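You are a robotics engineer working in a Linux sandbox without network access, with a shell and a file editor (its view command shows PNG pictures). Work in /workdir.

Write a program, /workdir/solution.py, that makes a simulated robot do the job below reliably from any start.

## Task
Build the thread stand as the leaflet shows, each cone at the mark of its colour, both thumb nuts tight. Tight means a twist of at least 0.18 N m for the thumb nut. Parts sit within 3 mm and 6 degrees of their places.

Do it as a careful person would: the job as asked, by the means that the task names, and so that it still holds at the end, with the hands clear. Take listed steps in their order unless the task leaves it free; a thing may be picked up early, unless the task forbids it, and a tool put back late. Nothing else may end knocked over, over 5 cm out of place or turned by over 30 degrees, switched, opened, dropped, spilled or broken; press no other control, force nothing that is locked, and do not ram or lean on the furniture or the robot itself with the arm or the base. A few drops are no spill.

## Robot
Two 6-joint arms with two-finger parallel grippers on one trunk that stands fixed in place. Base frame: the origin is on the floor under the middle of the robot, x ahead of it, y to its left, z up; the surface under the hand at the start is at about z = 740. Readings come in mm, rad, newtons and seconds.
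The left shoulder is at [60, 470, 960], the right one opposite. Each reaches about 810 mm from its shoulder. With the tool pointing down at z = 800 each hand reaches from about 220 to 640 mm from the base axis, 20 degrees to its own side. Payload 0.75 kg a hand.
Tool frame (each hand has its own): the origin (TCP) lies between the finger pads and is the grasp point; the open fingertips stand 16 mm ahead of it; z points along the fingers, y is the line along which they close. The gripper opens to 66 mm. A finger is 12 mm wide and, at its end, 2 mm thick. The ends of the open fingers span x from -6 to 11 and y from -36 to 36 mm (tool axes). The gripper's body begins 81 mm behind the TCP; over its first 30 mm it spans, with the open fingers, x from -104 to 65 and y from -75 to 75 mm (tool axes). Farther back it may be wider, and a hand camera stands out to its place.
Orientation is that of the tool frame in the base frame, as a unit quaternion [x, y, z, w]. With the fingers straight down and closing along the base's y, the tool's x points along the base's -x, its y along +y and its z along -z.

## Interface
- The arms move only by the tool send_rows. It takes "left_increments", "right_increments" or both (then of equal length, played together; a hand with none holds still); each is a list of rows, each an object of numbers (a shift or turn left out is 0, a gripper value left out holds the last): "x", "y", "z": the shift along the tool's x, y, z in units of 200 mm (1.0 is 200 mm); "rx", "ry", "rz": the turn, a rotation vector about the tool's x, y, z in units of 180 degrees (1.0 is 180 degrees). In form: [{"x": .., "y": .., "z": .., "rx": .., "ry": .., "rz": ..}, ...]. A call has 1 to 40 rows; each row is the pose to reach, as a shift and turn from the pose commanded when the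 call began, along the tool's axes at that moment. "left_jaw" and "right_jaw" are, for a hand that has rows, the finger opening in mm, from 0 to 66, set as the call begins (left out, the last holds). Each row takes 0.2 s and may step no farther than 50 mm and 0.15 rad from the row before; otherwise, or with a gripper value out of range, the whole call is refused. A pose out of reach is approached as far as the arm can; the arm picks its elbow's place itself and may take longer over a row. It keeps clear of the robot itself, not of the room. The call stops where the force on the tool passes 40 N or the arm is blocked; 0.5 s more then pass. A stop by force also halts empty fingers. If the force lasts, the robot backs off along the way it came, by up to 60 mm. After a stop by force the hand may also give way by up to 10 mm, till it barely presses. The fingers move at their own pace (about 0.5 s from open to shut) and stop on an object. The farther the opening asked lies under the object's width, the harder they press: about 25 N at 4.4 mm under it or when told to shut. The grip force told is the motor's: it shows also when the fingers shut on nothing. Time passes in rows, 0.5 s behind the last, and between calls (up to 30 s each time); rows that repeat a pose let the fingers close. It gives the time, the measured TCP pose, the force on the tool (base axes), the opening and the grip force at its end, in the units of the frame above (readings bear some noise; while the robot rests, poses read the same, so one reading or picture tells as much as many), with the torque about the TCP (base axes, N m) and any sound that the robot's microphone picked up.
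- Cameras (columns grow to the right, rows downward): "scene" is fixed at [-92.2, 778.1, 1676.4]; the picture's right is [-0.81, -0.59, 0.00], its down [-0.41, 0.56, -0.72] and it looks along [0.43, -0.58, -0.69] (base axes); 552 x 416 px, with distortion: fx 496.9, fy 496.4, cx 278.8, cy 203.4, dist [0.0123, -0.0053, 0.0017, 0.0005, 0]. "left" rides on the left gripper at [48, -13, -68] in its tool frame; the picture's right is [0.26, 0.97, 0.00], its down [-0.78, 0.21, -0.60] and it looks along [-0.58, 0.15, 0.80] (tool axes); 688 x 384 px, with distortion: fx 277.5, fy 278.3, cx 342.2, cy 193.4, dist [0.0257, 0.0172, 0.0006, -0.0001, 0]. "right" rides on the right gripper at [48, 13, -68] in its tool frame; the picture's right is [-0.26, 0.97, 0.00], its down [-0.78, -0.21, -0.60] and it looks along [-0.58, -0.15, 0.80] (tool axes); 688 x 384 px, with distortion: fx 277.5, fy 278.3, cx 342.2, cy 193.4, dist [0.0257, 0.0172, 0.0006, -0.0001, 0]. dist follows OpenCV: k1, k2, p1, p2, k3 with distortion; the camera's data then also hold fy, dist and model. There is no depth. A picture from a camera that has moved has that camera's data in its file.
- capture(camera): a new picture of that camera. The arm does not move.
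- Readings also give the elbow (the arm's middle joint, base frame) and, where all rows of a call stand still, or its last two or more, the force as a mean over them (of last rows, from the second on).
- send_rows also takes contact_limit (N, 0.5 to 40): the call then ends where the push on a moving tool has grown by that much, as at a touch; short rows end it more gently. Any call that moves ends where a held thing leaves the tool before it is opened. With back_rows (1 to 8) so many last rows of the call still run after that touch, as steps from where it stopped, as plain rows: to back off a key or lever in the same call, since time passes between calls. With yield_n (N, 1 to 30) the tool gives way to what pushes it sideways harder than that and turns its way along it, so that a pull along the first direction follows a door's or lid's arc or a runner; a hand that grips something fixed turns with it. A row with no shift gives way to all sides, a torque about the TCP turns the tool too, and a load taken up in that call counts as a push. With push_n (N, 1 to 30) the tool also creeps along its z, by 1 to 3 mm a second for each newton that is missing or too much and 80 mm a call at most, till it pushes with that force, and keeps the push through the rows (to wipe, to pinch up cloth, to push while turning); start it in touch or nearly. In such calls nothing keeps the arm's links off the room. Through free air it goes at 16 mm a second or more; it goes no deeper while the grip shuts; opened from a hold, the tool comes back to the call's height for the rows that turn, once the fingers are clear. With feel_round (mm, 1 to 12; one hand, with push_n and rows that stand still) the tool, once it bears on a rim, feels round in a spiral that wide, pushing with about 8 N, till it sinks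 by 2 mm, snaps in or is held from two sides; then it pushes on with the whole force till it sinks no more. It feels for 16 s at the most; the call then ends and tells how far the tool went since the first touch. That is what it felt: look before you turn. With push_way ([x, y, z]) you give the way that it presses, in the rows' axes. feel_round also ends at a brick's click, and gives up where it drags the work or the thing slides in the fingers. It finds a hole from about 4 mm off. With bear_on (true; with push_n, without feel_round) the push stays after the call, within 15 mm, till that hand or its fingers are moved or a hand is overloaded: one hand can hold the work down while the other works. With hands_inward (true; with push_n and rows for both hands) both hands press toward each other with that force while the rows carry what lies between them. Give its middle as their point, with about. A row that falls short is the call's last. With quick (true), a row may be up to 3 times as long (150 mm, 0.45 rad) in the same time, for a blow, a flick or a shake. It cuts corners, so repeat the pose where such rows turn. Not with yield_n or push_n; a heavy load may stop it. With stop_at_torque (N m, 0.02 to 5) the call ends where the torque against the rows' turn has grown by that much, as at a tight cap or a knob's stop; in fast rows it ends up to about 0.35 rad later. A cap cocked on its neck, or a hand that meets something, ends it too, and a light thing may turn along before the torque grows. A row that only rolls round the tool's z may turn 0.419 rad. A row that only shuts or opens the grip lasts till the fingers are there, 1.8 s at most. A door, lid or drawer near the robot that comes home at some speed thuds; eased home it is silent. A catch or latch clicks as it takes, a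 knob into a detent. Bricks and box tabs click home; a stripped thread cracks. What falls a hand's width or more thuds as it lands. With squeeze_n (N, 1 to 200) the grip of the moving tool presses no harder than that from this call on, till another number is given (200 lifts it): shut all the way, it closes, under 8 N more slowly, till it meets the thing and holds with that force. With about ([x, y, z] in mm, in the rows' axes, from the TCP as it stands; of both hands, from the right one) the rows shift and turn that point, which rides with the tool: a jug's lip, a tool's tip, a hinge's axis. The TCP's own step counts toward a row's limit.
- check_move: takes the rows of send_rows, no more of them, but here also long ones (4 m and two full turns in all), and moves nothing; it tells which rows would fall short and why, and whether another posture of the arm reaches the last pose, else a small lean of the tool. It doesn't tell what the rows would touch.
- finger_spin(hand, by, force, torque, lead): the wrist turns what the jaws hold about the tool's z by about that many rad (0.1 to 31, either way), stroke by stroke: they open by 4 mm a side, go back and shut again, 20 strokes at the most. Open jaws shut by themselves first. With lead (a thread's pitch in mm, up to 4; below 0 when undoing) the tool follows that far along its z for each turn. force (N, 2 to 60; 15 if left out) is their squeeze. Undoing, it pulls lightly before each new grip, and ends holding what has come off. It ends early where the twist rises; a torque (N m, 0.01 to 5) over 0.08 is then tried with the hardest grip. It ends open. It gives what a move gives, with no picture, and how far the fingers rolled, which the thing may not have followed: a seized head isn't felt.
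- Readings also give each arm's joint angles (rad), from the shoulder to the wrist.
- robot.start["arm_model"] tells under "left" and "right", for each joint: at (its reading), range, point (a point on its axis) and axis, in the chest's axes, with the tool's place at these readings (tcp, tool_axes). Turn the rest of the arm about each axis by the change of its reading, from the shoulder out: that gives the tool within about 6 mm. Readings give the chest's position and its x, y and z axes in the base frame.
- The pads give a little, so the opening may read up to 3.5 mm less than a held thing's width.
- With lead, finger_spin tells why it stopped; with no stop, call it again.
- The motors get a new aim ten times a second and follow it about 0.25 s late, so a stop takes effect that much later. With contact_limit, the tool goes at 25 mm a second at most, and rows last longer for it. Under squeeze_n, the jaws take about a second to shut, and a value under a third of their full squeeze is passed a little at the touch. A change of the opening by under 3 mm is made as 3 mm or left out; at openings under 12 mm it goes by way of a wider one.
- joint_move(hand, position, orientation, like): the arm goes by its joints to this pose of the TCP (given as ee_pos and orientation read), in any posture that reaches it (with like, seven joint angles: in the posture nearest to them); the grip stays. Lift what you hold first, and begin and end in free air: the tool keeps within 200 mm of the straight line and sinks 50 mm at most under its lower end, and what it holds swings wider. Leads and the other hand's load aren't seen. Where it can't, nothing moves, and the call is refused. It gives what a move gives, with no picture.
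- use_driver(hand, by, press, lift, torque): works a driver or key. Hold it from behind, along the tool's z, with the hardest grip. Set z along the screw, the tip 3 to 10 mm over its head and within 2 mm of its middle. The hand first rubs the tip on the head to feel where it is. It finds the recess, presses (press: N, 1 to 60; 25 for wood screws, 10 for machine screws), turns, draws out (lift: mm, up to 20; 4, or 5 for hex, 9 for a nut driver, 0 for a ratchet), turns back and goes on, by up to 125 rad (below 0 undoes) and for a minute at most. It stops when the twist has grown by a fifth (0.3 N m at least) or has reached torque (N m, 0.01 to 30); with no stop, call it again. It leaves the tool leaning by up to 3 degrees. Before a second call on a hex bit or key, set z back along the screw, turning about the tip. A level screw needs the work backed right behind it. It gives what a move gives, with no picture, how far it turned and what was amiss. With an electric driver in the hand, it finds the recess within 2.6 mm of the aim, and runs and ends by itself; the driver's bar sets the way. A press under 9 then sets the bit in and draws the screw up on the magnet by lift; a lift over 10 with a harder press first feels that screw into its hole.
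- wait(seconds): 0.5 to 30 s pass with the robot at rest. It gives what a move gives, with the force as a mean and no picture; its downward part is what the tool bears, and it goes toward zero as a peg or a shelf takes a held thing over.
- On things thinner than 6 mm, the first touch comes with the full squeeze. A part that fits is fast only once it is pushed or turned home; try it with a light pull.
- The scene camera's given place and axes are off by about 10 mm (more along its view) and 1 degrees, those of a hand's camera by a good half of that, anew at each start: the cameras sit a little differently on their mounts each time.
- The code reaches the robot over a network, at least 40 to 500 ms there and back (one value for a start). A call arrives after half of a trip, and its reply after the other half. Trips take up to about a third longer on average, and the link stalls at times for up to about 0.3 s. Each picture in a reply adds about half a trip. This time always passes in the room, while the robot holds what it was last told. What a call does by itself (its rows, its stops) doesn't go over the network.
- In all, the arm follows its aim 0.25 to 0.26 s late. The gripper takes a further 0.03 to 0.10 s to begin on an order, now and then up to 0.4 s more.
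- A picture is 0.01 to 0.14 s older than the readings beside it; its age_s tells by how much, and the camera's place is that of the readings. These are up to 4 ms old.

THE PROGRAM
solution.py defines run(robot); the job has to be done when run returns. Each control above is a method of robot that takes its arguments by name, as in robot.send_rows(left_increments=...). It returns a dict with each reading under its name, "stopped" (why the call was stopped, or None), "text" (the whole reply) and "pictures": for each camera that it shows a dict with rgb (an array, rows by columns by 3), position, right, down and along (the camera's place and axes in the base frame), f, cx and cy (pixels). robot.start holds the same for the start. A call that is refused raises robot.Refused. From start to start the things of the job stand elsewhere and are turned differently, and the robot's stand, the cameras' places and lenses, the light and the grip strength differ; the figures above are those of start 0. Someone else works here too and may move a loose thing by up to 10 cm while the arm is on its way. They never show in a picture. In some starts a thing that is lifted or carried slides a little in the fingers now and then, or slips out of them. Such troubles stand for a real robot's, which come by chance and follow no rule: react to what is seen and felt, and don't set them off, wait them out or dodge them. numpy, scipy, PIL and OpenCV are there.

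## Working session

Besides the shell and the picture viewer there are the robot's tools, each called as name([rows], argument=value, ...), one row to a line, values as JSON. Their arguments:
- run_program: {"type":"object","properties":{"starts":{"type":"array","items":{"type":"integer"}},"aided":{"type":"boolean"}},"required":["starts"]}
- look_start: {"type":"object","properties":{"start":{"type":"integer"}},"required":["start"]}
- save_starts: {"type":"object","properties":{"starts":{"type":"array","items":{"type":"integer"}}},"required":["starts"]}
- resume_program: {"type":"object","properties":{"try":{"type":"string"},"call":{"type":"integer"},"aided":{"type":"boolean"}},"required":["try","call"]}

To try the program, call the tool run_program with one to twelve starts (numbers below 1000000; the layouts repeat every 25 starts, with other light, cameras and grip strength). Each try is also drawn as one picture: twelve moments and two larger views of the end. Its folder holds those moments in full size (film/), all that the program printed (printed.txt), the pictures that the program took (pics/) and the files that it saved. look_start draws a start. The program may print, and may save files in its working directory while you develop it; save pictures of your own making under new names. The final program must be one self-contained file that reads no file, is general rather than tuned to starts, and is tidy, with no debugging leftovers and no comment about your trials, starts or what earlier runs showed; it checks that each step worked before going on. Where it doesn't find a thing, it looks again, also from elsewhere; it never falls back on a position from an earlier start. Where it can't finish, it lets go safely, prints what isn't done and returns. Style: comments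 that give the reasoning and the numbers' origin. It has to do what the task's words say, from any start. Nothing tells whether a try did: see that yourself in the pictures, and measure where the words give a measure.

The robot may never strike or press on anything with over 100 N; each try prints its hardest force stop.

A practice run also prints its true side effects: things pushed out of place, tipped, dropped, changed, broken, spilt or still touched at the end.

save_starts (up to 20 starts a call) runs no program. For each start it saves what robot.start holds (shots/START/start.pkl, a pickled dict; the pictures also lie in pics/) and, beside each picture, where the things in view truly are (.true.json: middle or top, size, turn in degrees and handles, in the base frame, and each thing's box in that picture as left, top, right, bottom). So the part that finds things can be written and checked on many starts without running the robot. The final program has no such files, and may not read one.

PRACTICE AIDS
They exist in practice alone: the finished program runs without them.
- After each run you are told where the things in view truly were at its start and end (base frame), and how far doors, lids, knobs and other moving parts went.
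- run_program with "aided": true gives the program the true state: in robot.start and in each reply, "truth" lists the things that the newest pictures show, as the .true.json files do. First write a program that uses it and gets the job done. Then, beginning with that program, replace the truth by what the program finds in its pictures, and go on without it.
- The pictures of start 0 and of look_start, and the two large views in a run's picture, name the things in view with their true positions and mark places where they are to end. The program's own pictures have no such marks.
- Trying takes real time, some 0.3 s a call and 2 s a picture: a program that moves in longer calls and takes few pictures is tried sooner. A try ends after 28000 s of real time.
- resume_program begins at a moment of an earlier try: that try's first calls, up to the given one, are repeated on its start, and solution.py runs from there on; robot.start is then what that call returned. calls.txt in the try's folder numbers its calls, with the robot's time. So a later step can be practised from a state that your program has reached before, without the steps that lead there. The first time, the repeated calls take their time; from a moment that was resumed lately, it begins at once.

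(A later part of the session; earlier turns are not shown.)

```bash
cd /workdir; cat src/c_vision.py src/d_belief.py
```

```text
# ----------------------------------------------------------------------------
# Fitting a shape's edges to one picture.
# ----------------------------------------------------------------------------

class Samples:
    """Edge samples in a picture: pixel, unit normal into the face seen, look,
    weight, depth, and the pixel's change for a twist of the part (n x 2 x 6)."""

    def __init__(self, uv, normal, look, group, depth, motion):
        self.uv, self.normal, self.look, self.depth, self.motion = uv, normal, look, depth, motion
        self.across = np.einsum("nij,ni->nj", motion, normal)
        self.group = np.unique(group, return_inverse=True)[1]
        # Samples closer than about 2 px share their noise, and all samples of one
        # edge share its bias (blur, shadow, rounded corners: 0.25 px and 0.2 mm).
        self.count = np.bincount(self.group)[self.group]
        length = np.array([np.ptp(uv[self.group == g], axis=0).max() for g in range(self.group.max() + 1)])
        self.free = np.minimum(self.count, 1 + length[self.group] / 2)
        self.share = np.sqrt(self.free) / self.count    # an edge counts with the root of its length
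        self.share[(look == 0).all(1)] *= 0.6           # an edge of either sign is met by chance more often


def sample(image, uv, border):
    """An image's channels at these pixels, interpolated."""
    flat = np.clip(uv, -9, 1e4).reshape(-1, 2).astype(np.float32)
    rows = -(-len(flat) // 1024)        # remap takes at most 32767 a side
    out = cv2.remap(image, np.resize(flat, (rows, 1024, 2)), None, cv2.INTER_LINEAR, borderMode=border)
    return out.reshape(rows * 1024, -1)[:len(flat)].reshape(uv.shape[:-1] + (-1,))


class View:
    """One picture with its lens."""

    def __init__(self, picture):
        self.rgb = cv2.GaussianBlur(picture["rgb"].astype(np.float32), (0, 0), 0.7)
        self.height, self.width = self.rgb.shape[:2]
        self.focal = np.array([picture["f"], picture.get("fy", picture["f"])])
        self.centre = np.array([picture["cx"], picture["cy"]])
        self.dist = np.asarray(picture.get("dist", np.zeros(5)), float)
        self.clear = np.ones((self.height, self.width), np.uint8)   # 0 where the own fingers are
        # Contrast is judged against the picture's own brightness.
        self.gain = 170.0 / max(np.percentile(self.rgb[::4, ::4].mean(2), 85), 40.0)

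    def pixels(self, points):
        """Camera-frame points to pixels, with OpenCV's distortion model."""
        xy = points[..., :2] / np.maximum(points[..., 2:], 1e-3)
        x, y = xy[..., 0], xy[..., 1]
        r = np.minimum(x * x + y * y, 4.0)
        k1, k2, p1, p2, k3 = self.dist
        radial = 1 + r * (k1 + r * (k2 + r * k3))
        return self.centre + self.focal * np.stack([x * radial + 2 * p1 * x * y + p2 * (r + 2 * x * x),
                                                    y * radial + p1 * (r + 2 * y * y) + 2 * p2 * x * y], -1)

    def shows(self, uv, border=3):
        u, v = np.round(np.clip(uv, -1, 1e4)).astype(int).T
        inside = (u >= border) & (u < self.width - border) & (v >= border) & (v < self.height - border)
        return (inside & (self.clear[np.where(inside, v, 0), np.where(inside, u, 0)] > 0)).T

    def colours(self, uv):
        return sample(self.rgb, uv, cv2.BORDER_REPLICATE)

    def rays(self):
        """Camera-frame directions (n x 3) through the picture, one for 4 x 4 pixels."""
        uv = np.dstack(np.meshgrid(np.arange(1.5, self.width, 4), np.arange(1.5, self.height, 4))).reshape(-1, 2)
        rays = np.insert((uv - self.centre) / self.focal, 2, 1.0, 1)
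        for _ in range(5):
            rays[:, :2] -= 0.7 * (self.pixels(rays) - uv) / self.focal
        return rays

    def without(self, rays):
        """A mask that leaves out the fingers and these of the rays, with a margin for blur."""
        hidden = cv2.resize(rays.reshape(self.height // 4, -1).astype(np.uint8), (self.width, self.height))
        return (self.clear * (1 - cv2.dilate(hidden, np.ones((7, 7), np.uint8))))[..., None]

    def samples(self, shape, T, hidden=None):
        """The edges of a shape at pose T (camera frame) that this picture can show."""
        eye = inverse(T)[:3, 3]
        points, tangent, into, look, group = shape.edges(eye)
        seen = apply(T, points)
        keep = np.flatnonzero(~np.isnan(look[:, 0]) & (seen[:, 2] > 15) & self.shows(self.pixels(seen)))
        keep = keep[~shape.hides(eye, points[keep], -0.4)]
        if hidden is not None and len(keep):
            keep = keep[~hidden(seen[keep])]
        if len(keep) < 6:
            return None
        points, seen, uv = points[keep], seen[keep], self.pixels(seen[keep])
        shift = np.stack([self.pixels(seen + 0.01 * axis) - uv for axis in T[:3, :3].T], -1) / 0.01
        along = unit(np.einsum("nij,nj->ni", shift, tangent[keep]))
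        normal = np.c_[-along[:, 1], along[:, 0]]
        normal *= np.where(np.einsum("nij,nj,ni->n", shift, into[keep], normal) < 0, -1, 1)[:, None]
        motion = np.concatenate([shift, np.cross(points[:, None], shift)], -1)
        return Samples(uv, normal, look[keep], group[keep], seen[:, 2], motion)

    def strength(self, step, look):
        """0 to 1: how well a colour step per pixel agrees with an edge's look.
        The cameras' grain alone gives steps of up to about 1.5."""
        step = step * self.gain
        size = np.where((look == 0).all(-1), np.sqrt((step * step).mean(-1)), (step * look).sum(-1))
        return np.maximum(size - 1.5, 0) / (np.abs(size) + 5), size

    def profiles(self, s, reach, pitch):
        """Edge strength along each sample's normal, from -reach to reach pixels."""
        t = np.arange(-np.ceil(reach / pitch) - 1, np.ceil(reach / pitch) + 2) * pitch
        line = s.uv[:, None] + t[:, None] * s.normal[:, None]
        side = (s.normal[:, ::-1] * (-1, 1))[:, None]
        colour = sum(self.colours(line + k * side) for k in (-1, 0, 1)) / 3
        strength, size = self.strength((colour[:, 2:] - colour[:, :-2]) / (2 * pitch), s.look[:, None])
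        return t[1:-1], strength * self.shows(line[:, 1:-1], 1), size

    def slide(self, s, root, prior):
        """The best twist among those that mainly shift the part in the picture."""
        to_shift = s.motion.mean(0) @ root
        reach = np.minimum(3.5 * np.linalg.norm(to_shift, axis=1), 120)
        pitch = max(1.5, np.sqrt(reach.prod()) / 30)
        grid = np.stack(np.meshgrid(*(np.arange(-(r // pitch), r // pitch + 1) * pitch for r in reach)), -1)
        z = grid.reshape(-1, 2) @ np.linalg.pinv(to_shift, 1e-3).T
        z = z[(z * z).sum(1) < 3.6 ** 2]
        few = np.unique(np.linspace(0, len(s.uv) - 1, 70).astype(int))
        uv = s.uv[few] + np.einsum("nij,hj->hni", s.motion[few] @ root, z)
        width = max(1.5, pitch)
        step = (self.colours(uv + width * s.normal[few]) - self.colours(uv - width * s.normal[few])) / 4
        strength = np.where(self.shows(uv), self.strength(step, s.look[few])[0], 0.2)
        return z[np.argmax(strength @ s.share[few] * len(s.uv) / len(few) - prior * (z * z).sum(1))]

    def shake(self, s, root, start, spread, prior):
        """Cross-entropy search over all six freedoms, on ever sharper edge profiles."""
        across = s.across @ root
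        reach = np.clip(3 * np.sqrt(np.einsum("ni,ij,nj->n", across, spread, across)).max(), 4, 45)
        t, strength, _ = self.profiles(s, reach, 1.0)
        strength = strength.astype(np.float32)
        random, mean = np.random.default_rng(0), np.zeros(6)
        for _ in range(8):
            size = np.sqrt(np.einsum("ni,ij,nj->n", across, spread, across).mean())
            if size < 0.5:
                break
            wide = 2 * int(size / 3) + 1
            soft = cv2.blur(cv2.dilate(strength, np.ones((1, wide), np.uint8)), (wide, 1))
            z = mean + random.standard_normal((700, 6)) @ matrix_root(spread).T
            index = np.clip(np.round(z @ across.T - t[0]), 0, len(t) - 1).astype(int)
            score = soft[np.arange(len(across)), index] @ s.share - prior * ((start + z) ** 2).sum(1)
            best = z[np.argsort(-score)[:25]]
            mean, spread = best.mean(0), 1.3 * np.cov(best.T) + 0.03 * spread
        return start + mean

    def nearest_edges(self, s, reach):
        """For each sample the offset to the likeliest edge near it, and its strength."""
        t, strength, size = self.profiles(s, reach + 1, 0.5)
        peak = (size[:, 1:-1] >= size[:, :-2]) & (size[:, 1:-1] > size[:, 2:])
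        score = np.where(peak, strength[:, 1:-1] * np.exp(-2 * (t[1:-1] / reach) ** 2), 0)
        rows, k = np.arange(len(score)), score.argmax(1) + 1
        before, at, after = size[rows, k - 1], size[rows, k], size[rows, k + 1]
        offset = t[k] + np.clip(0.25 * (before - after) / np.minimum(before - 2 * at + after, -1e-6), -0.5, 0.5)
        return offset, strength[rows, k] * (score.max(1) > 0)

    def fit(self, shape, T, covariance, hidden=None):
        """Fits a shape that is expected at T, with this covariance of its twist."""
        root, prior = matrix_root(covariance), 0.15
        s = self.samples(shape, T, hidden)
        if s is None:
            return None
        z, spread = np.zeros(6), np.eye(6)
        to_shift = s.motion.mean(0) @ root
        rest = np.eye(6) - np.linalg.pinv(to_shift, 1e-3) @ to_shift
        wobble, unslid = (np.sqrt(((s.across @ root @ m) ** 2).sum(1).mean()) for m in (spread, rest))
        if wobble > 2 and wobble > 2.5 * unslid:
            z = self.slide(s, root, prior)
            spread = rest + (np.eye(6) - rest) * (max(1.0, unslid) / wobble) ** 2
            s = self.samples(shape, T @ twist(root @ z), hidden)
        if s is not None and wobble > 0.8:
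            z = self.shake(s, root, z, spread, prior)
        for reach in (3.0, 2.2, 2.0):
            s = self.samples(shape, T @ twist(root @ z), hidden)
            if s is None:
                return None
            offset, strength = self.nearest_edges(s, reach)
            noise = 0.2 * s.count / s.free + s.count * (0.25 ** 2 + (0.2 * self.focal[0] / s.depth) ** 2)
            across, step = s.across @ root, np.zeros(6)
            for _ in range(4):
                miss = offset - across @ step
                weight = np.minimum(2 * strength, 1) / (1 + (2.5 * miss / reach) ** 2) ** 2 / noise
                step = np.linalg.solve(across.T @ (weight[:, None] * across) + np.eye(6),
                                       across.T @ (weight * offset) - z)
            z = z + step
        allowed = np.hypot(1.3, 0.45 * self.focal[0] / s.depth)     # close up, the shapes' own errors show
        found = np.minimum(3 * strength, 1) * np.exp(-(miss / allowed) ** 2)
        return Fit(T @ twist(root @ z), s, weight, offset - across @ step, found)


class Fit:
    """pose: in the camera frame.  information, pull: the normal equations of a twist
    from it.  support: the share of the edges found.  amount: how much edge was in view.
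    merit: by how much the edges found outweigh those missed."""

    def __init__(self, T, samples, weight, miss, found):
        self.pose, self.samples, self.found = T, samples, found
        self.information = samples.across.T @ (weight[:, None] * samples.across)
        self.pull = samples.across.T @ (weight * miss)
        self.amount = samples.share.sum()
        self.support = found @ samples.share / self.amount
        self.merit = (self.support - 0.5) * self.amount

    def pull_from(self, T):
        return self.pull + self.information @ untwist(inverse(T) @ self.pose)

    def evidence(self, T, covariance):
        """The log likelihood of the edges found, were the part at T with this covariance."""
        pull, widening = self.pull_from(T), np.eye(6) + self.information @ covariance
        return (pull @ covariance @ np.linalg.solve(widening, pull) - np.linalg.slogdet(widening)[1]) / 2


def matrix_root(covariance):
    values, vectors = np.linalg.eigh(covariance)
    return vectors * np.sqrt(np.maximum(values, 1e-14))
# ----------------------------------------------------------------------------
# What is known of all poses: one extended Kalman filter.
# ----------------------------------------------------------------------------

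def spread(shift=0.0, lift=0.0, tilt=0.0, yaw=0.0):
    """The covariance of a twist: deviations in mm along and across z, and in degrees."""
    return np.diag([shift, shift, lift, tilt * DEG, tilt * DEG, yaw * DEG]) ** 2


class Belief:
    """The joint covariance of the errors of all frames.  The arms' calibration is
    part of it, so every picture of a known part also improves that."""

    def __init__(self):
        self.frames = []
        self.covariance = np.zeros((0, 0))

    def enrol(self, frame):
        self.frames.append(frame)
        self.covariance = np.pad(self.covariance, (0, 6))
        return slice(len(self.covariance) - 6, len(self.covariance))

    def update(self, H, information, pull, noise):
        """Takes in normal equations for the twist H @ errors + noise."""
        reach = self.covariance @ H.T
        gain = reach @ np.linalg.inv(np.eye(6) + information @ (H @ reach + noise))
        step = gain @ pull
        self.covariance -= gain @ information @ reach.T
        self.covariance = (self.covariance + self.covariance.T) / 2
        for frame in self.frames:
            frame.correct(step[frame.block])


class Frame:
    """A pose relative to a parent frame (None: the room), with its error in the filter."""

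    def __init__(self, belief, parent, local, covariance):
        self.belief, self.block = belief, belief.enrol(self)
        self.put(parent, local, covariance)

    def put(self, parent, local, covariance):
        """Sets the frame anew and forgets what was known of it."""
        self.parent, self.local, self.prior = parent, local, covariance
        self.belief.covariance[self.block] = self.belief.covariance[:, self.block] = 0
        self.loosen(covariance)

    def loosen(self, covariance):
        self.belief.covariance[self.block, self.block] += covariance

    def correct(self, step):
        self.local = self.local @ twist(step)

    def rename(self, T):
        """Makes the pose T of this frame the frame itself, keeping what is known of it."""
        carry, covariance = adjoint(inverse(T)), self.belief.covariance
        covariance[self.block] = carry @ covariance[self.block]
        covariance[:, self.block] = covariance[:, self.block] @ carry.T
        self.local = self.local @ T

    def locate(self, parent=None):
        """The pose in the room, and its twist for each error of the filter."""
        if parent is None:
            parent = self.parent.locate() if self.parent else (np.eye(4), np.zeros((6, len(self.belief.covariance))))
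        J = adjoint(inverse(self.local)) @ parent[1]
        J[:, self.block] += np.eye(6)
        return parent[0] @ self.local, J

    @property
    def pose(self):
        return self.parent.pose @ self.local if self.parent else self.local

    def rides_on(self, other):
        return self is other or self.parent is not None and self.parent.rides_on(other)
```

```bash
cd /workdir; cat src/e_arm.py
```

```text
# ----------------------------------------------------------------------------
# One arm: where its tool truly is, and how to get it to a pose.
# ----------------------------------------------------------------------------

class Trouble(Exception):
    """A step did not work; the job may try it again."""


# The true tool follows the readings to 0.3 mm once the shoulder's place, the
# joints' zeros and the camera's mount are known.  Their spreads follow the task's
# figures: some millimetres and 2 to 6 degrees, and a good half of 10 mm and 1 degree.
SHOULDER_SPREAD = spread(6, 3, 0.4)
ZERO_SPREAD = np.diag([0.015, 0.010, 0.012, 0.035, 0.035, 0.030]) ** 2
MOUNT_SPREAD = spread(3.5, 6.5, 0.6, 0.8)
READING_NOISE = spread(0.2, 0.2, 0.06, 0.06)

# A joint rests off its command by its sag, give or take its friction (rad).  Both grow with
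# the lever at which the arm's weight acts on it (mm); the figures are fitted to free moves.
SAG = np.array([0, 6.8, 3.5, 15, 15, 0]) * 1e-5
FRICTION = np.array([3, 10, 6, 4, 4, 4]) * 1e-3
LOAD_FRICTION = np.array([0, 2.8, 0, 0, 0, 0]) * 1e-5

FULL_GAP = 66.0
TAP = 9.0       # the arm gives by about 2 N a mm, so a tap that meets a rim presses with under 20 N


class Arm(Frame):
    """The tool's frame.  Its six errors in the filter are the joints' zeros."""

    def __init__(self, robot, side, belief):
        self.robot, self.side = robot, side
        self.shoulder = pose(np.add(robot.start["chest position"], robot.start["arm_model"][side]["point"][1]))
        super().__init__(belief, Frame(belief, None, self.shoulder, SHOULDER_SPREAD), None, ZERO_SPREAD)
        self.zeros = np.zeros(6)
        self.read(robot.start)
        picture = robot.start["pictures"][side]
        axes = Rotation.from_matrix(np.array([picture[axis] for axis in ("right", "down", "along")]).T)
        mount = inverse(self.shoulder @ forward(self.q)) @ pose(picture["position"], axes.as_matrix())
        self.camera = Frame(belief, self, mount, MOUNT_SPREAD)
        self.aim, self.aim_known = self.q, False    # the commanded joint angles
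        self.extra_lag = np.zeros((2, 6))           # what this arm's own moves add to those figures
        self.pressed = False                        # whether the last move may have ended against something
        self.load, self.held_gap = None, 0.0        # the part in the fingers, and their gap on it
        self.pinch = np.zeros(3)                    # where between the pads it is held
        self.opening, self.way_out = FULL_GAP, None     # after a setback: how far to open, where to take the TCP

    def correct(self, step):
        self.zeros = self.zeros + step

    def locate(self, q=None):
        q = (self.q if q is None else q) + self.zeros
        shoulder, J = self.parent.locate()
        J = adjoint(inverse(forward(q))) @ J
        J[:, self.block] += jacobian(q)
        return shoulder @ forward(q), J

    @property
    def pose(self):
        return self.tool(self.q)

    def tool(self, q):
        """The true tool poses at these joint readings."""
        return self.parent.pose @ forward(q + self.zeros)

    def joints(self, T):
        """The joint readings at which the tool truly is at these poses."""
        return joints_for(inverse(self.parent.pose) @ T) - self.zeros

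    def spheres(self, q, gap, loaded=False):
        """Centres (..., n, 3) and radii of the spheres that fill the arm, and its load too."""
        elbow, wrist, tool = link_poses(q + self.zeros)
        hand = hand_spheres(gap)
        if loaded and self.load:
            hand = np.vstack([hand, np.insert(apply(self.load.local, self.load.kind.outline), 3, 2.0, 1)])
        links = np.moveaxis(polyline([elbow / 2, elbow, (elbow + wrist) / 2, wrist], 4), 0, -2)
        centres = np.concatenate([apply(tool, hand[:, :3]), links], -2)
        return apply(self.parent.pose, centres), np.r_[hand[:, 3], polyline([[45], [55], [35], [35]], 4)[:, 0]]

    def read(self, reply):
        reading = {key[len(self.side) + 1:]: value for key, value in reply.items() if key.startswith(self.side)}
        T = pose(reading["ee_pos"], Rotation.from_quat(reading["orientation"]).as_matrix())
        self.q = joints_for(inverse(self.shoulder) @ T)
        self.gap, self.grip_force = reading["finger_gap"], reading["gripper_force"]
        self.force, self.torque = np.array(reading["wrist_force"]), np.array(reading["wrist_torque"])

    def lags(self, q):
        """How far the joints rest off their commands at q: after turning forward, and back."""
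        elbow, wrist, tool = link_poses(q + 1e-4 * np.eye(7, 6, -1))
        height = 0.35 * elbow[:, 2] + 0.45 * wrist[:, 2] + 0.2 * tool[:, 2, 3]      # of the centre of mass
        lever = (height[0] - height[1:]) / 1e-4
        return np.sort(SAG * lever + np.outer((-1, 1), FRICTION + LOAD_FRICTION * np.abs(lever)) + self.extra_lag, 0)

    def find_aim(self):
        """Rows count from the commanded pose, which a reading does not tell.  At the
        start and after a stop, a joint move to about the present pose fixes it."""
        if not self.aim_known:
            self.aim = np.clip(self.q - self.lags(self.q).mean(0), JOINT_LOW, JOINT_HIGH)
            T = self.shoulder @ forward(self.aim)
            self.read(self.robot.joint_move(hand=self.side, position=T[:3, 3].tolist(),
                                            orientation=Rotation.from_matrix(T[:3, :3]).as_quat().tolist()))
            self.aim_known = True

    def send(self, aims, **options):
        """Commands these joint angles row by row."""
        rows = []
        for before, after in zip([self.aim, *aims], aims):     # a row may take 50 mm and 0.15 rad
            step = untwist(inverse(forward(before)) @ forward(after))
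            count = int(max(np.linalg.norm(step[:3]) / 46, np.linalg.norm(step[3:]) / 0.14)) + 1
            rows += list(np.linspace(before, after, count + 1)[1:])
        while rows:
            back = inverse(forward(self.aim))
            steps = np.array([untwist(back @ forward(q)) for q in rows[:40]])
            count = max(1, np.logical_and.accumulate(np.linalg.norm(steps[:, 3:], axis=1) < 2.8).sum())
            steps = steps[:count] / np.repeat([200, np.pi], 3)
            options[self.side + "_increments"] = [dict(zip(("x", "y", "z", "rx", "ry", "rz"), step))
                                                  for step in steps.tolist()]
            reply = self.robot.send_rows(**options)
            self.read(reply)
            self.aim, rows = rows[count - 1], rows[count:]
            if reply["stopped"]:
                self.aim_known = False
                raise Trouble(f"the {self.side} arm was stopped: {reply['stopped']}")

    def dropped(self):
        """Shut fingers close further when their load is gone."""
        return self.load is not None and self.gap < self.held_gap - 4

    def follow(self, path, free=True, hold=0):
        """Moves the joints along a path, one row a point.  Each joint's command leads
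        it by its friction.  A move that may touch something teaches nothing of that."""
        self.find_aim()
        last, run, aims = self.q, np.zeros(6), []
        low, high = self.lags(last)
        lag = np.clip(last - self.aim, low, high)
        strain, beyond = lag - (low + high) / 2, (last - self.aim - lag) * (not self.pressed)
        for q in path:
            low, high = self.lags(q)
            strain = np.clip(strain - 12 * (q - last), (low - high) / 2, (high - low) / 2)     # it turns round at once
            beyond = beyond * np.exp(-np.abs(q - last) / 0.03)
            run = np.clip(run + q - last, -0.025, 0.025)
            aims.append(np.clip(q - (low + high) / 2 - strain - beyond, JOINT_LOW - 0.05, JOINT_HIGH))
            last = q
        self.loosen(np.eye(6) * 3e-7 * np.abs(last - self.q).max())     # what the calibration leaves out
        self.pressed = not free
        self.send(aims + aims[-1:] * hold)
        if self.dropped():
            raise Trouble(f"the {self.load.kind.name} slipped out of the fingers")
        if free:
            surprise = np.clip(self.q - self.aim - self.lags(self.q), -0.012, 0.012)
            self.extra_lag += 0.3 * surprise * np.array([run > 0.02, run < -0.02])

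    def line(self, goal, step):
        """Joint angles along the straight way to a pose, step mm apart at most."""
        start = self.pose
        way = untwist(inverse(start) @ goal)
        count = int(max(np.linalg.norm(way[:3]), 200 * np.linalg.norm(way[3:])) / step) + 1
        path = self.joints(np.array([start @ twist(way * k / count) for k in range(1, count + 1)]))
        if not in_range(path, -0.03).all() or np.abs(np.diff([self.q, *path], axis=0)).max() > 1:
            raise Trouble(f"the {self.side} arm cannot go straight to {goal[:3, 3].round()}")
        return path

    def glide(self, goal, step=8.0, **options):
        self.follow(self.line(goal, step), **options)

    def miss(self, goal, point):
        """How far a point of the tool is from its place at the goal, in the room's axes."""
        return apply(self.pose, point) - apply(goal, point)

    def settle(self, goal, point, within):
        """Goes to a pose, and again if friction has kept a point of the tool too far from it."""
        for _ in range(4):
            self.glide(goal, 4, hold=1)
            if np.linalg.norm(self.miss(goal, point)) < within:
                break

    def tap(self, goal, point, within):
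        """Brings a point of the tool down through its place at the goal, from TAP mm above to TAP mm
        below if nothing stops it.  Gives how far beside that place it passed.  Elbow and wrist move
        in jerks of 1 to 3 mm, so they are trimmed by trial first; then only the shoulder turns."""
        q = self.joints(goal)
        levers = (apply(self.tool(q + 1e-4 * np.eye(6)), [point])[:, 0] - apply(self.tool(q), point)) / 1e-4
        down = np.eye(6)[1] / -levers[1, 2]         # the joints' turn that lowers the point by 1 mm,
        sink = down @ levers                        # and the way that it goes then
        self.glide(self.tool(q - TAP * down), 4, hold=1)
        for tries in itertools.count():
            miss = self.miss(goal, point)
            beside = (miss + miss[2] * sink)[:2]
            if np.linalg.norm(beside) < within * (1 + tries / 8) and miss[2] > 2 or tries == 8:
                break
            joints, step = [0, 1, 2 if tries % 2 else 4], np.zeros(6)
            step[joints] = np.linalg.solve(levers[joints].T, -miss - TAP * sink)
            step[1] *= abs(step[1] / down[1]) > 4   # the height of hovering hardly matters
            self.follow([self.q + step], hold=1)
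        self.follow(self.q + np.outer(np.linspace(0, miss[2] + TAP, 8)[1:], down), free=False)
        return beside

    def set_jaw(self, gap):
        """Opens the fingers, or shuts them (0), and waits for them."""
        self.find_aim()
        self.opening = gap or self.opening
        self.send([self.aim] * 2, **{self.side + "_jaw": float(gap)})
```

```bash
cd /workdir; cat src/f_world.py
```

```text
# ----------------------------------------------------------------------------
# The parts, and keeping track of them with the hands' cameras.
# ----------------------------------------------------------------------------

class Kind:
    """What the parts of one kind share.  turns: how many turns about z leave it the same.
    patch: the colour, height and half sizes (or radius) by which it is found.  lies: the
    tilts (degrees, from its shape) at which it can come to rest on the bench after a fall."""

    def __init__(self, name, count, shape, turns, patch=(None,), lies=()):
        self.name, self.count, self.shape, self.patch, self.lies = name, count, shape, patch, lies
        self.turns = standing(0, 0, 0, np.arange(turns) * 2 * np.pi / turns)
        self.round = turns == ROUND
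        self.corners = shape.corners()
        points = np.vstack([self.corners] + [edge[0] for edge in shape.parts])
        self.outline = points[np.unique(np.round(points / 16), axis=0, return_index=True)[1]]
        self.radius, self.low, self.high = np.hypot(points[:, 0], points[:, 1]).max(), points.min(0), points.max(0)
        self.middle = (self.low + self.high) / 2
        points = self.low + (self.high - self.low) * qmc.Halton(3, scramble=False).random(1500)
        self.body = points[shape.distance(points) < 0][:70]

    def level(self, shift):
        """The covariance of such a part that stands level and may be this far off."""
        return spread(shift, 0.05, 0.03, 0 if self.round else shift / max(self.radius, 30) / DEG)

    def askew(self, shift):
        """The covariance of such a part that lies anyhow, if its ends may be this far off."""
        x, y, z = np.maximum(self.high - self.middle, 20)
        deviations = shift / np.array([1, 1, 1, max(y, z), max(x, z), np.inf if self.round else max(x, y)])
        carry = adjoint(pose(self.middle))
        return carry @ np.diag(deviations ** 2) @ carry.T

    def slip(self, pinch):
        """The covariance of how such a part may slip in fingers that pinch it at this pose.  It
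        slides and swings between the pads; only a round one can also tip across them."""
        across = 2.5 if self.round else 0.6
        deviations = np.array([3.0, 0.5, 3.0, across * DEG, 6.0 * DEG, across * DEG])
        return adjoint(pinch) @ np.diag(deviations ** 2) @ adjoint(pinch).T

    def lowest(self, T):
        return apply(T, self.corners)[..., 2].min(-1)

    def lying(self, x, y, yaw, tilt):
        """Poses in which such a part touches the bench with this tilt, its middle over x, y."""
        T = standing(x, y, 0, yaw) @ pose(R=turn(1, tilt)) @ pose(-self.middle)
        return raised(T, TABLE_Z - self.lowest(T))

    def apart(self, A, B):
        """How far two poses differ at the worst corner, but for turns that leave the part the same."""
        return np.linalg.norm(apply(A @ self.turns, self.corners) - apply(B, self.corners), axis=-1).max(1).min()


ROUND = 24      # a round part is tried in steps of 15 degrees
FOOT = Kind("foot", 1, foot_shape(), 1, ("white", PLATE_TOP, 58, 205))
CONE = Kind("cone", 3, cone_shape(), ROUND, ("green", 8, 42), (0, 99, 45))
RACK = Kind("post rack", 1, rack_shape(), 2, ("dark", 12, 52, 22))
POST = Kind("post", 2, post_shape(), 4, ("white",), (0, 90))
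BAR = Kind("bar", 1, bar_shape(), 2, ("white", REST_TOP + BAR_TOP, 12, 202), (0,))
RESTS = Kind("bar rest", 1, rests_shape(), 2)
DISH = Kind("dish", 3, dish_shape(), ROUND, ("white", 7, 53), (0,))
HOLDER = Kind("holder", 3, holder_shape(), ROUND, ("dark", 15, 14), (0, 98, 180))
NUT = Kind("thumb nut", 2, nut_shape(), ROUND, ("dark", 12, 13.5), (0, 90, 180, 46))
LEAFLET = Kind("leaflet", 1, leaflet_shape(), 1)
SURROUNDINGS = surroundings_shape()

# Parts are searched for on the whole bench between its front edge and the wall.
CELL = 3.0
BENCH_X, BENCH_Y = np.meshgrid(np.arange(215, 830, CELL), np.arange(-430, 650, CELL), indexing="ij")
# A part in view has 0.6 to 1 of its edges found, clutter about 0.2, and a nut taken for a holder 0.5.
UNSEEN, SEEN, SURE = 0.27, 0.42, 0.62
FINGER_NOISE = np.diag([1.2, 0.6, 1.8, 0.016, 0.016, 0.016]) ** 2      # their rounded edges are vague
POST_PLAY = spread(0.5, 0.2, 0.7, 1.5)                                  # in a slot or socket
LIFT, RACK_LIFT = 25.0, 40.0
SLIDES, SWINGS, MARGIN, COST = range(-12, 25, 6), (-12, 0, 12), 0.8, 0.1
# The colour marks on the foot's front: the middle line of each, and their height.
MARKS, MARK_HEIGHT = [polyline([(-58, y - 14, 9.3), (-58, y + 14, 9.3)], 8) for y in SPINDLES], 8.0
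# Points all over the work place, from the leaflet's lower edge.
WORK_PLACE = np.array(list(itertools.product(np.arange(BENCH_FRONT + 25, 100, 35), np.arange(-420, 480, 35), [12])))


class Part(Frame):
    def __init__(self, belief, kind):
        super().__init__(belief, None, np.eye(4), spread())
        self.kind, self.lost, self.place = kind, True, None
        self.strayed = False        # whether it has ever left its place unseen
        self.slack = spread()       # how it may move unnoticed where it now is
        self.lift = 0.0             # how far it has to go straight up to be free
        self.colours = []           # views of its coloured spots: number, size in the picture, colour

    def rest(self, parent, local, covariance, slack, lift):
        if self.place:
            self.place.part, self.place.done, self.place = None, False, None
        self.put(parent, local, covariance)
        self.slack, self.lift, self.lost = slack, lift, False

    def stand(self, T, covariance):
        self.rest(None, T, covariance, self.kind.level(3.0), LIFT)

    def held_at(self, local):
        """Takes the part to have this pose in the fingers of the arm that it rides on."""
        self.local, self.slack = local, self.kind.slip(inverse(local) @ pose(self.parent.pinch))

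    @property
    def fallen(self):
        return tilt_of(self.pose) > 25 * DEG

    def colour(self, spot=0):
        """The median of the three largest views of a spot; None if it has not been seen."""
        views = sorted((view for view in self.colours if view[0] == spot), key=lambda view: view[1])[-3:]
        return np.median([view[2] for view in views], 0) if views else None


class Shot:
    """A picture of one hand's camera, with the state of the arms at that time."""

    def __init__(self, arm, q, other, view):
        self.arm, self.q, self.gap, self.view = arm, q, arm.gap, view
        self.other_arm = other.spheres(other.q, other.gap)
        self.fits, self.missed = {}, []

    def mask_fingers(self):
        covered, g = np.zeros_like(self.view.clear), self.gap / 2
        corners = np.array([(-1.8, g, 16), (8.1, g, 16), (8.1, g + 1.9, 16), (15.6, g + 19, -23),
                            (16.6, g + 60, -24), (-32, g + 90, -60), (-32, g + 8, -66), (-1.8, g, 16)])
        for way in (1, -1):
            uv = self.view.pixels(apply(inverse(self.arm.camera.local), polyline(corners * (1, way, 1), 12)))
            cv2.fillPoly(covered, [np.clip(uv, -3000, 3000).round().astype(np.int32)], 1)
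        self.view.clear = 1 - cv2.dilate(covered, np.ones((9, 9), np.uint8))

    @property
    def camera(self):
        return self.arm.tool(self.q) @ self.arm.camera.local

    def expect(self, frame):
        """A frame's pose as the camera has it, its twist for each error of the filter,
        and the covariances of that twist: by the readings' noise alone, and in all."""
        tool = self.arm.locate(self.q)
        (camera, own), (T, J) = self.arm.camera.locate(tool), tool if frame is self.arm else frame.locate()
        T = inverse(camera) @ T
        H = J - adjoint(inverse(T)) @ own
        carry = adjoint(inverse(self.arm.camera.local @ T))
        noise = FINGER_NOISE if frame is self.arm else carry @ READING_NOISE @ carry.T * (not frame.rides_on(self.arm))
        return T, H, noise, H @ frame.belief.covariance @ H.T + noise

    def absorb(self, frame, fit):
        T, H, noise, _ = self.expect(frame)
        frame.belief.update(H, fit.information, fit.pull_from(T), noise)
        self.fits[frame] = fit

    def hidden(self, points, parts):
        """Whether these parts or the other arm hide points given in the camera's frame."""
        camera = self.camera
        centres, radii = apply(inverse(camera), self.other_arm[0]), self.other_arm[1]
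        ahead = unit(points) @ centres.T
        along = np.clip(ahead, 0, np.linalg.norm(points, axis=1)[:, None])
        hidden = ((centres * centres).sum(1) - along * (2 * ahead - along) < radii ** 2).any(1)
        for part in parts:
            back = inverse(part.pose) @ camera
            hidden |= part.kind.shape.hides(back[:3, 3], apply(back, points), 0.8)
        return hidden

    def plain(self, points, parts):
        """Whether these points of the room are in plain view."""
        points = apply(inverse(self.camera), points)
        return (points[:, 2] > 30) & self.view.shows(self.view.pixels(points)) & ~self.hidden(points, parts)

    def measure(self, kind, T, covariance, parts):
        """Fits a kind of part near T (camera frame), where these parts don't hide it."""
        fit = self.view.fit(kind.shape, T, covariance, lambda points: self.hidden(points, parts))
        return fit if fit and fit.amount >= 5 else None

    def likeness(self, colour, parts):
        """For each pixel: how much it has this colour, judged against the wooden top (so whatever
        the light), and whether it can tell, being clear of the fingers and these parts."""
        rgb = self.view.rgb + 2
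        red, green, blue = rgb[::4, ::4].reshape(-1, 3).T
        wooden = (abs(blue / red - 0.53) < 0.19) & (abs(green / red - 0.77) < 0.15) & (red > 60)
        wood = np.median(np.c_[red, green, blue][wooden], 0) if wooden.sum() > 50 else (180, 145, 100)
        red, green, blue = np.moveaxis(rgb / wood, -1, 0)
        light = np.maximum(red, green)
        # In grain and shadow the wood keeps its blue at 0.76 to 1.1 of its red, and its light over 0.42.
        vivid = np.maximum(green - 1.5 * red, 0.76 - blue / red) / 0.1
        score = {"white": np.minimum((blue - 1.2) / 0.3, (red - 0.8) / 0.2), "green": (green - 1.5 * red) / 0.2,
                 "dark": (0.58 - light) / 0.2, "vivid": vivid, "deep": np.maximum(vivid, (0.5 - light) / 0.1),
                 "strange": np.max([blue / red - 1.1, 0.76 - blue / red, 0.42 - light], 0) / 0.1}[colour]
        clear = self.view.without(self.hidden(1500 * self.view.rays(), parts))
        return (np.dstack([np.clip(score, 0, 1), np.ones_like(score)]) * clear).astype(np.float32)


class Tally:
    """The likenesses of several shots, to be looked up at points of the room."""

    def __init__(self, likenesses):
        self.layers = [(inverse(shot.camera), shot.view, image) for shot, image in likenesses.items()]

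    def at(self, points):
        """How many of the shots show the colour at each point, and how many can tell."""
        total = 0
        for back, view, image in self.layers:
            seen = apply(back, points)
            total = total + sample(image, np.where(seen[..., 2:] > 30, view.pixels(seen), -9), cv2.BORDER_CONSTANT)
        return np.moveaxis(total, -1, 0)


def bench_plane(level):
    return np.dstack([BENCH_X, BENCH_Y, np.full_like(BENCH_X, TABLE_Z + level)])


def peaks(rating, bench, least, apart):
    """The cells of the bench's grid with the highest ratings, one by one, leaving out the neighbours' places."""
    points = apply(inverse(bench), bench_plane(10).reshape(-1, 3))
    rating = rating * ((SURROUNDINGS.distance(points) > 0) & (points[:, 0] > BENCH_FRONT)).reshape(rating.shape)
    while rating.max() > least:
        cell = np.unravel_index(rating.argmax(), rating.shape)
        yield cell
        rating[np.hypot(BENCH_X - BENCH_X[cell], BENCH_Y - BENCH_Y[cell]) < apart] = 0


def patches(shots, kind, parts, bench, count):
    """The likeliest poses of a kind on the bench, by its colour patch in these shots.
    Each shot is laid on the plane of the patch, where all views of it coincide."""
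    colour, level, *size = kind.patch
    total, views = Tally({shot: shot.likeness(colour, parts) for shot in shots}).at(bench_plane(level))
    maps = total / np.maximum(views, 1), np.minimum(views, 1)
    half = int((np.linalg.norm(size) + 20) / CELL)
    offsets = np.dstack(np.mgrid[-half:half + 1, -half:half + 1]) * CELL
    yaws = DEG * (np.zeros(1) if kind.round else np.arange(-90, 90, 8) if kind is RACK else np.arange(-42, 43, 1.5))
    ratings = np.zeros((len(yaws), *BENCH_X.shape), np.float32)
    for rating, yaw in zip(ratings, yaws):
        x, y = np.moveaxis(np.abs(offsets @ turn(2, yaw)[:2, :2]), -1, 0)
        beyond = np.hypot(x, y) - size[0] if kind.round else np.maximum(x - size[0], y - size[1])
        for sign, mask in ((1, beyond < 0), (-1, (beyond > 6) & (beyond < 18))):      # the patch, a band round it
            kernel = (mask / mask.sum()).astype(np.float32)
            amount, shown = (cv2.filter2D(m, -1, kernel, borderType=cv2.BORDER_CONSTANT) for m in maps)
            rating += sign * amount / np.maximum(shown, 0.4)
    cells = itertools.islice(peaks(ratings.max(0), bench, 0.3, 1.8 * min(size)), count)
    return [standing(BENCH_X[cell], BENCH_Y[cell], TABLE_Z + REST_TOP * (kind is BAR), yaws[ratings.argmax(0)[cell]])
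            for cell in cells]


class World:
    """Both arms and all parts.  A part is lost until a picture has shown it."""

    def __init__(self, robot):
        self.belief = Belief()
        self.left, self.right = self.arms = [Arm(robot, side, self.belief) for side in ("left", "right")]
        self.parts = [Part(self.belief, kind) for kind in (FOOT, CONE, RACK, POST, BAR, RESTS, DISH, HOLDER, NUT, LEAFLET)
                      for _ in range(kind.count)]
        self.foot, self.rack, self.bar, self.rests, self.leaflet = (
            self.of(kind)[0] for kind in (FOOT, RACK, BAR, RESTS, LEAFLET))
        self.leaflet.stand(standing(650, 105, TABLE_Z), spread(60))     # at the back of the work place
        self.probe = Frame(self.belief, None, np.eye(4), spread())      # stands in for a part being tried
        self.open_view = {}                                             # each camera's view past open fingers
        self.odds = np.ones(len(WORK_PLACE))                            # of finding a lost part at each point
        self.trail = []                                                 # the last shots since a part was lost

    def other(self, arm):
        return self.right if arm is self.left else self.left

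    def of(self, kind):
        return [part for part in self.parts if part.kind is kind]

    def lost(self):
        return [part for part in self.parts if part.lost]

    def known(self, but=()):
        return [part for part in self.parts if not any(part.rides_on(other) for other in [*self.lost(), *but])]

    def shoot(self, arm, fingers=False):
        shot = Shot(arm, arm.q, self.other(arm), View(arm.robot.capture(camera=arm.side)["pictures"][arm.side]))
        if fingers:         # they tell how the camera sits on the hand
            T, _, _, covariance = shot.expect(arm)
            fit = shot.view.fit(fingers_shape(shot.gap), T, covariance)
            if fit and fit.support > 0.55:
                shot.absorb(arm, fit)
        shot.mask_fingers()
        self.open_view.setdefault(arm, shot.view)
        return shot

    def match(self, shot, part):
        """Whether the shot shows the part about where it is believed; None if it can't tell."""
        others = [other for other in self.known() if other is not part]
        T, _, _, tight = shot.expect(part)
        fit = shot.measure(part.kind, T, tight + part.slack / 25, others)
        if part.parent in self.arms and not (fit and fit.support > 0.9):
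            fit = self.catch_up(shot, part, fit, others)
            T, _, _, tight = shot.expect(part)
        elif fit and fit.support < SURE:
            wide = shot.measure(part.kind, T, tight + part.slack, others)
            fit = wide if wide and wide.support > fit.support + 0.08 else fit
        if fit is None or fit.support < SEEN:
            return False if fit and fit.support < UNSEEN and fit.amount > 9 else None
        if fit.evidence(T, tight + part.slack) > fit.evidence(T, tight) + 2:       # it has moved
            part.loosen(part.slack)
        shot.absorb(part, fit)
        self.note_colours(shot, part, others)
        return True

    def catch_up(self, shot, part, fit, others, rounds=2):
        """A load may have slid or swung in the fingers by more than one fit can follow.  It is tried from
        several such poses and taken to one that explains clearly more edges, if any.  Gives the best fit."""
        (T, _, _, tight), pinch, start = shot.expect(part), part.parent.pinch, part.local
        down, least, best = unit(-part.parent.pose[2, :3] * (1, 0, 1)), max(fit.merit if fit else 0, 0) + MARGIN, None
        for slide, swing in itertools.product(SLIDES, SWINGS):
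            local = pose(pinch, turn(1, swing * DEG)) @ pose(slide * down - pinch) @ start
            trial = shot.measure(part.kind, T @ inverse(start) @ local, tight + part.slack, others)
            if trial and trial.support > SURE:
                way = untwist(inverse(T) @ trial.pose)
                merit = trial.merit - COST * np.sqrt(way @ np.linalg.solve(part.slack, way))
                if merit > least:
                    fit, least, best = trial, merit, local
        if best is None:
            return fit
        part.held_at(best)
        part.loosen(part.slack)
        return self.catch_up(shot, part, fit, others, rounds - 1) if rounds > 1 else fit

    def note_colours(self, shot, part, others):
        """Notes the colour of a cone's thread, or of each mark on the foot's front."""
        T = shot.expect(part)[0]
        eye = inverse(T)[:3, 3]
        if part.kind is FOOT:
            spots, across = MARKS, MARK_HEIGHT * UP
        elif part.kind is CONE:
            out = unit(eye * (1, 1, 0))
            spots, across = [23.4 * out + polyline([55 * UP, 115 * UP], 8)], 20 * np.cross(UP, out)
        else:
            return
        for number, spot in enumerate(spots):
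            uv = shot.view.pixels(apply(T, spot))
            sides = np.array([uv[-1] - uv[0], shot.view.pixels(apply(T, spot[4] + across)) - uv[4]])
            size = abs(np.linalg.det(sides)) / np.linalg.norm(sides, axis=1).max()      # its narrow side, in px
            clear = shot.plain(apply(part.pose, spot), others) & ~part.kind.shape.hides(eye, spot, -0.4)
            if size > 6.5 and clear.sum() > 5:      # narrower, it takes on the colours beside it
                part.colours.append((number, size, np.median(shot.view.colours(uv[clear]), 0) * shot.view.gain))

    def confirm(self, shots, kind, T, covariance):
        """How well the shots bear out a part near T, with the best shot and its fit."""
        self.probe.put(None, T, covariance)
        others, fits = [part for part in self.known() if kind is not FOOT or part is not self.foot], []
        for shot in shots:
            seen, _, _, wide = shot.expect(self.probe)
            fits.append((shot, shot.measure(kind, seen, wide, others)))
        fits = [(shot, fit) for shot, fit in fits if fit]
        if not fits:
            return 0, None, None
        support = np.average([fit.support for _, fit in fits], weights=[fit.amount for _, fit in fits])
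        return support, *max(fits, key=lambda pair: (pair[1].support - UNSEEN) * pair[1].amount)

    def anchor(self, shot):
        """An arm's first pictures may be centimetres off.  The foot, found in one by its
        colour, ties that arm to the other."""
        for T in patches([shot], FOOT, [], self.leaflet.pose, 1):
            support, _, fit = self.confirm([shot], FOOT, T, FOOT.level(5))
            if support > SEEN and fit.amount > 25:
                if self.foot.lost:
                    self.foot.stand(T, FOOT.level(40))
                shot.absorb(self.foot, fit)
                return True
        return False

    def find(self, shots):
        """Searches the shots for lost parts that stand as at the start, the large ones
        first: they hide the rest.  One that may have fallen is left to a closer search."""
        for kinds in ([FOOT], [CONE], [RACK], [POST], [BAR], [DISH], [HOLDER, NUT]):
            lost = [part for part in self.lost()
                    if part.kind in kinds and (part.kind in (FOOT, RACK, POST) or not part.strayed)]
            if not lost or kinds == [POST] and self.rack.lost:
                continue
            if kinds == [POST]:
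                poses, covariance = [self.rack.pose @ pose((x, 0, RACK_FLOOR)) for x in RACK_SLOTS], 3 * POST_PLAY
            else:
                poses = patches(shots, kinds[0], self.known(), self.leaflet.pose, len(lost) + 2)
                covariance = kinds[0].level(5)
            trials = [max(((*self.confirm(shots, kind, T, covariance), kind, T) for kind in kinds),
                          key=lambda trial: trial[0]) for T in poses]
            trials = [trial for trial in trials if trial[0] > (SURE if NUT in kinds else SEEN)]
            for _, best, fit, kind, T in sorted(trials, key=lambda trial: (UNSEEN - trial[0]) * trial[2].amount ** 0.5):
                part = next((part for part in lost if part.lost and part.kind is kind), None)
                rivals = [other for other in self.known() if other.kind in kinds]
                if part and all(np.linalg.norm((other.pose - T)[:3, 3]) > 1.5 * kind.radius for other in rivals):
                    self.restore(part, T)
                    best.absorb(part, fit)
                    for shot in shots:
                        if shot is not best:
                            self.match(shot, part)
        for shot in shots if self.lost() else []:
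            points = apply(self.leaflet.pose, WORK_PLACE)
            near = np.linalg.norm(points - shot.camera[:3, 3], axis=1) < 450
            self.odds[near & shot.plain(points, self.known())] *= 0.3

    def lose(self, part):
        """A part that has gone is most likely within 10 cm of where it was."""
        part.stand(part.pose, spread())
        part.lost, part.strayed, part.colours, self.trail = True, True, part.colours * (part is self.foot), []
        away = np.linalg.norm((apply(self.leaflet.pose, WORK_PLACE) - part.pose[:3, 3])[:, :2], axis=1)
        self.odds = np.maximum(self.odds, 1 + 30 * np.exp(-(away / 110) ** 2))

    def restore(self, part, T):
        part.stand(T, part.kind.level(20))
        if part.kind is POST:
            part.rest(self.rack, inverse(self.rack.pose) @ T, POST_PLAY, POST_PLAY, RACK_LIFT)
        if part.kind is BAR:
            self.rests.stand(raised(T, -REST_TOP), spread())

    def refilter(self, shots):
        """The first updates were made about poses that were far off.  This forgets what
        they taught, starts from where they led, and takes in all the shots anew."""
        for shot in shots:
            for part in self.known([self.rests]):
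                self.match(shot, part)
        for frame in self.belief.frames:
            frame.put(frame.parent, frame.local, frame.prior)
        for shot in shots:
            for frame, fit in list(shot.fits.items()):
                shot.absorb(frame, fit)

    def look(self, arm):
        """Takes a picture and refines all that it shows.  A loose part that has gone from its
        place is lost.  While one is, it may be what hides another, so no more are given up."""
        shot = self.shoot(arm)
        parts = sorted(self.known([self.rests]), key=lambda part: not part.rides_on(arm))
        shot.missed = [part for part in parts if self.match(shot, part) is False]
        for part in [] if self.lost() else shot.missed:
            if part.parent in (None, self.rack) and part is not self.leaflet and part in self.known():
                self.lose(part)
        self.find([shot])
        self.trail = self.trail[-5:] + [shot] if self.lost() else []
        return shot
```

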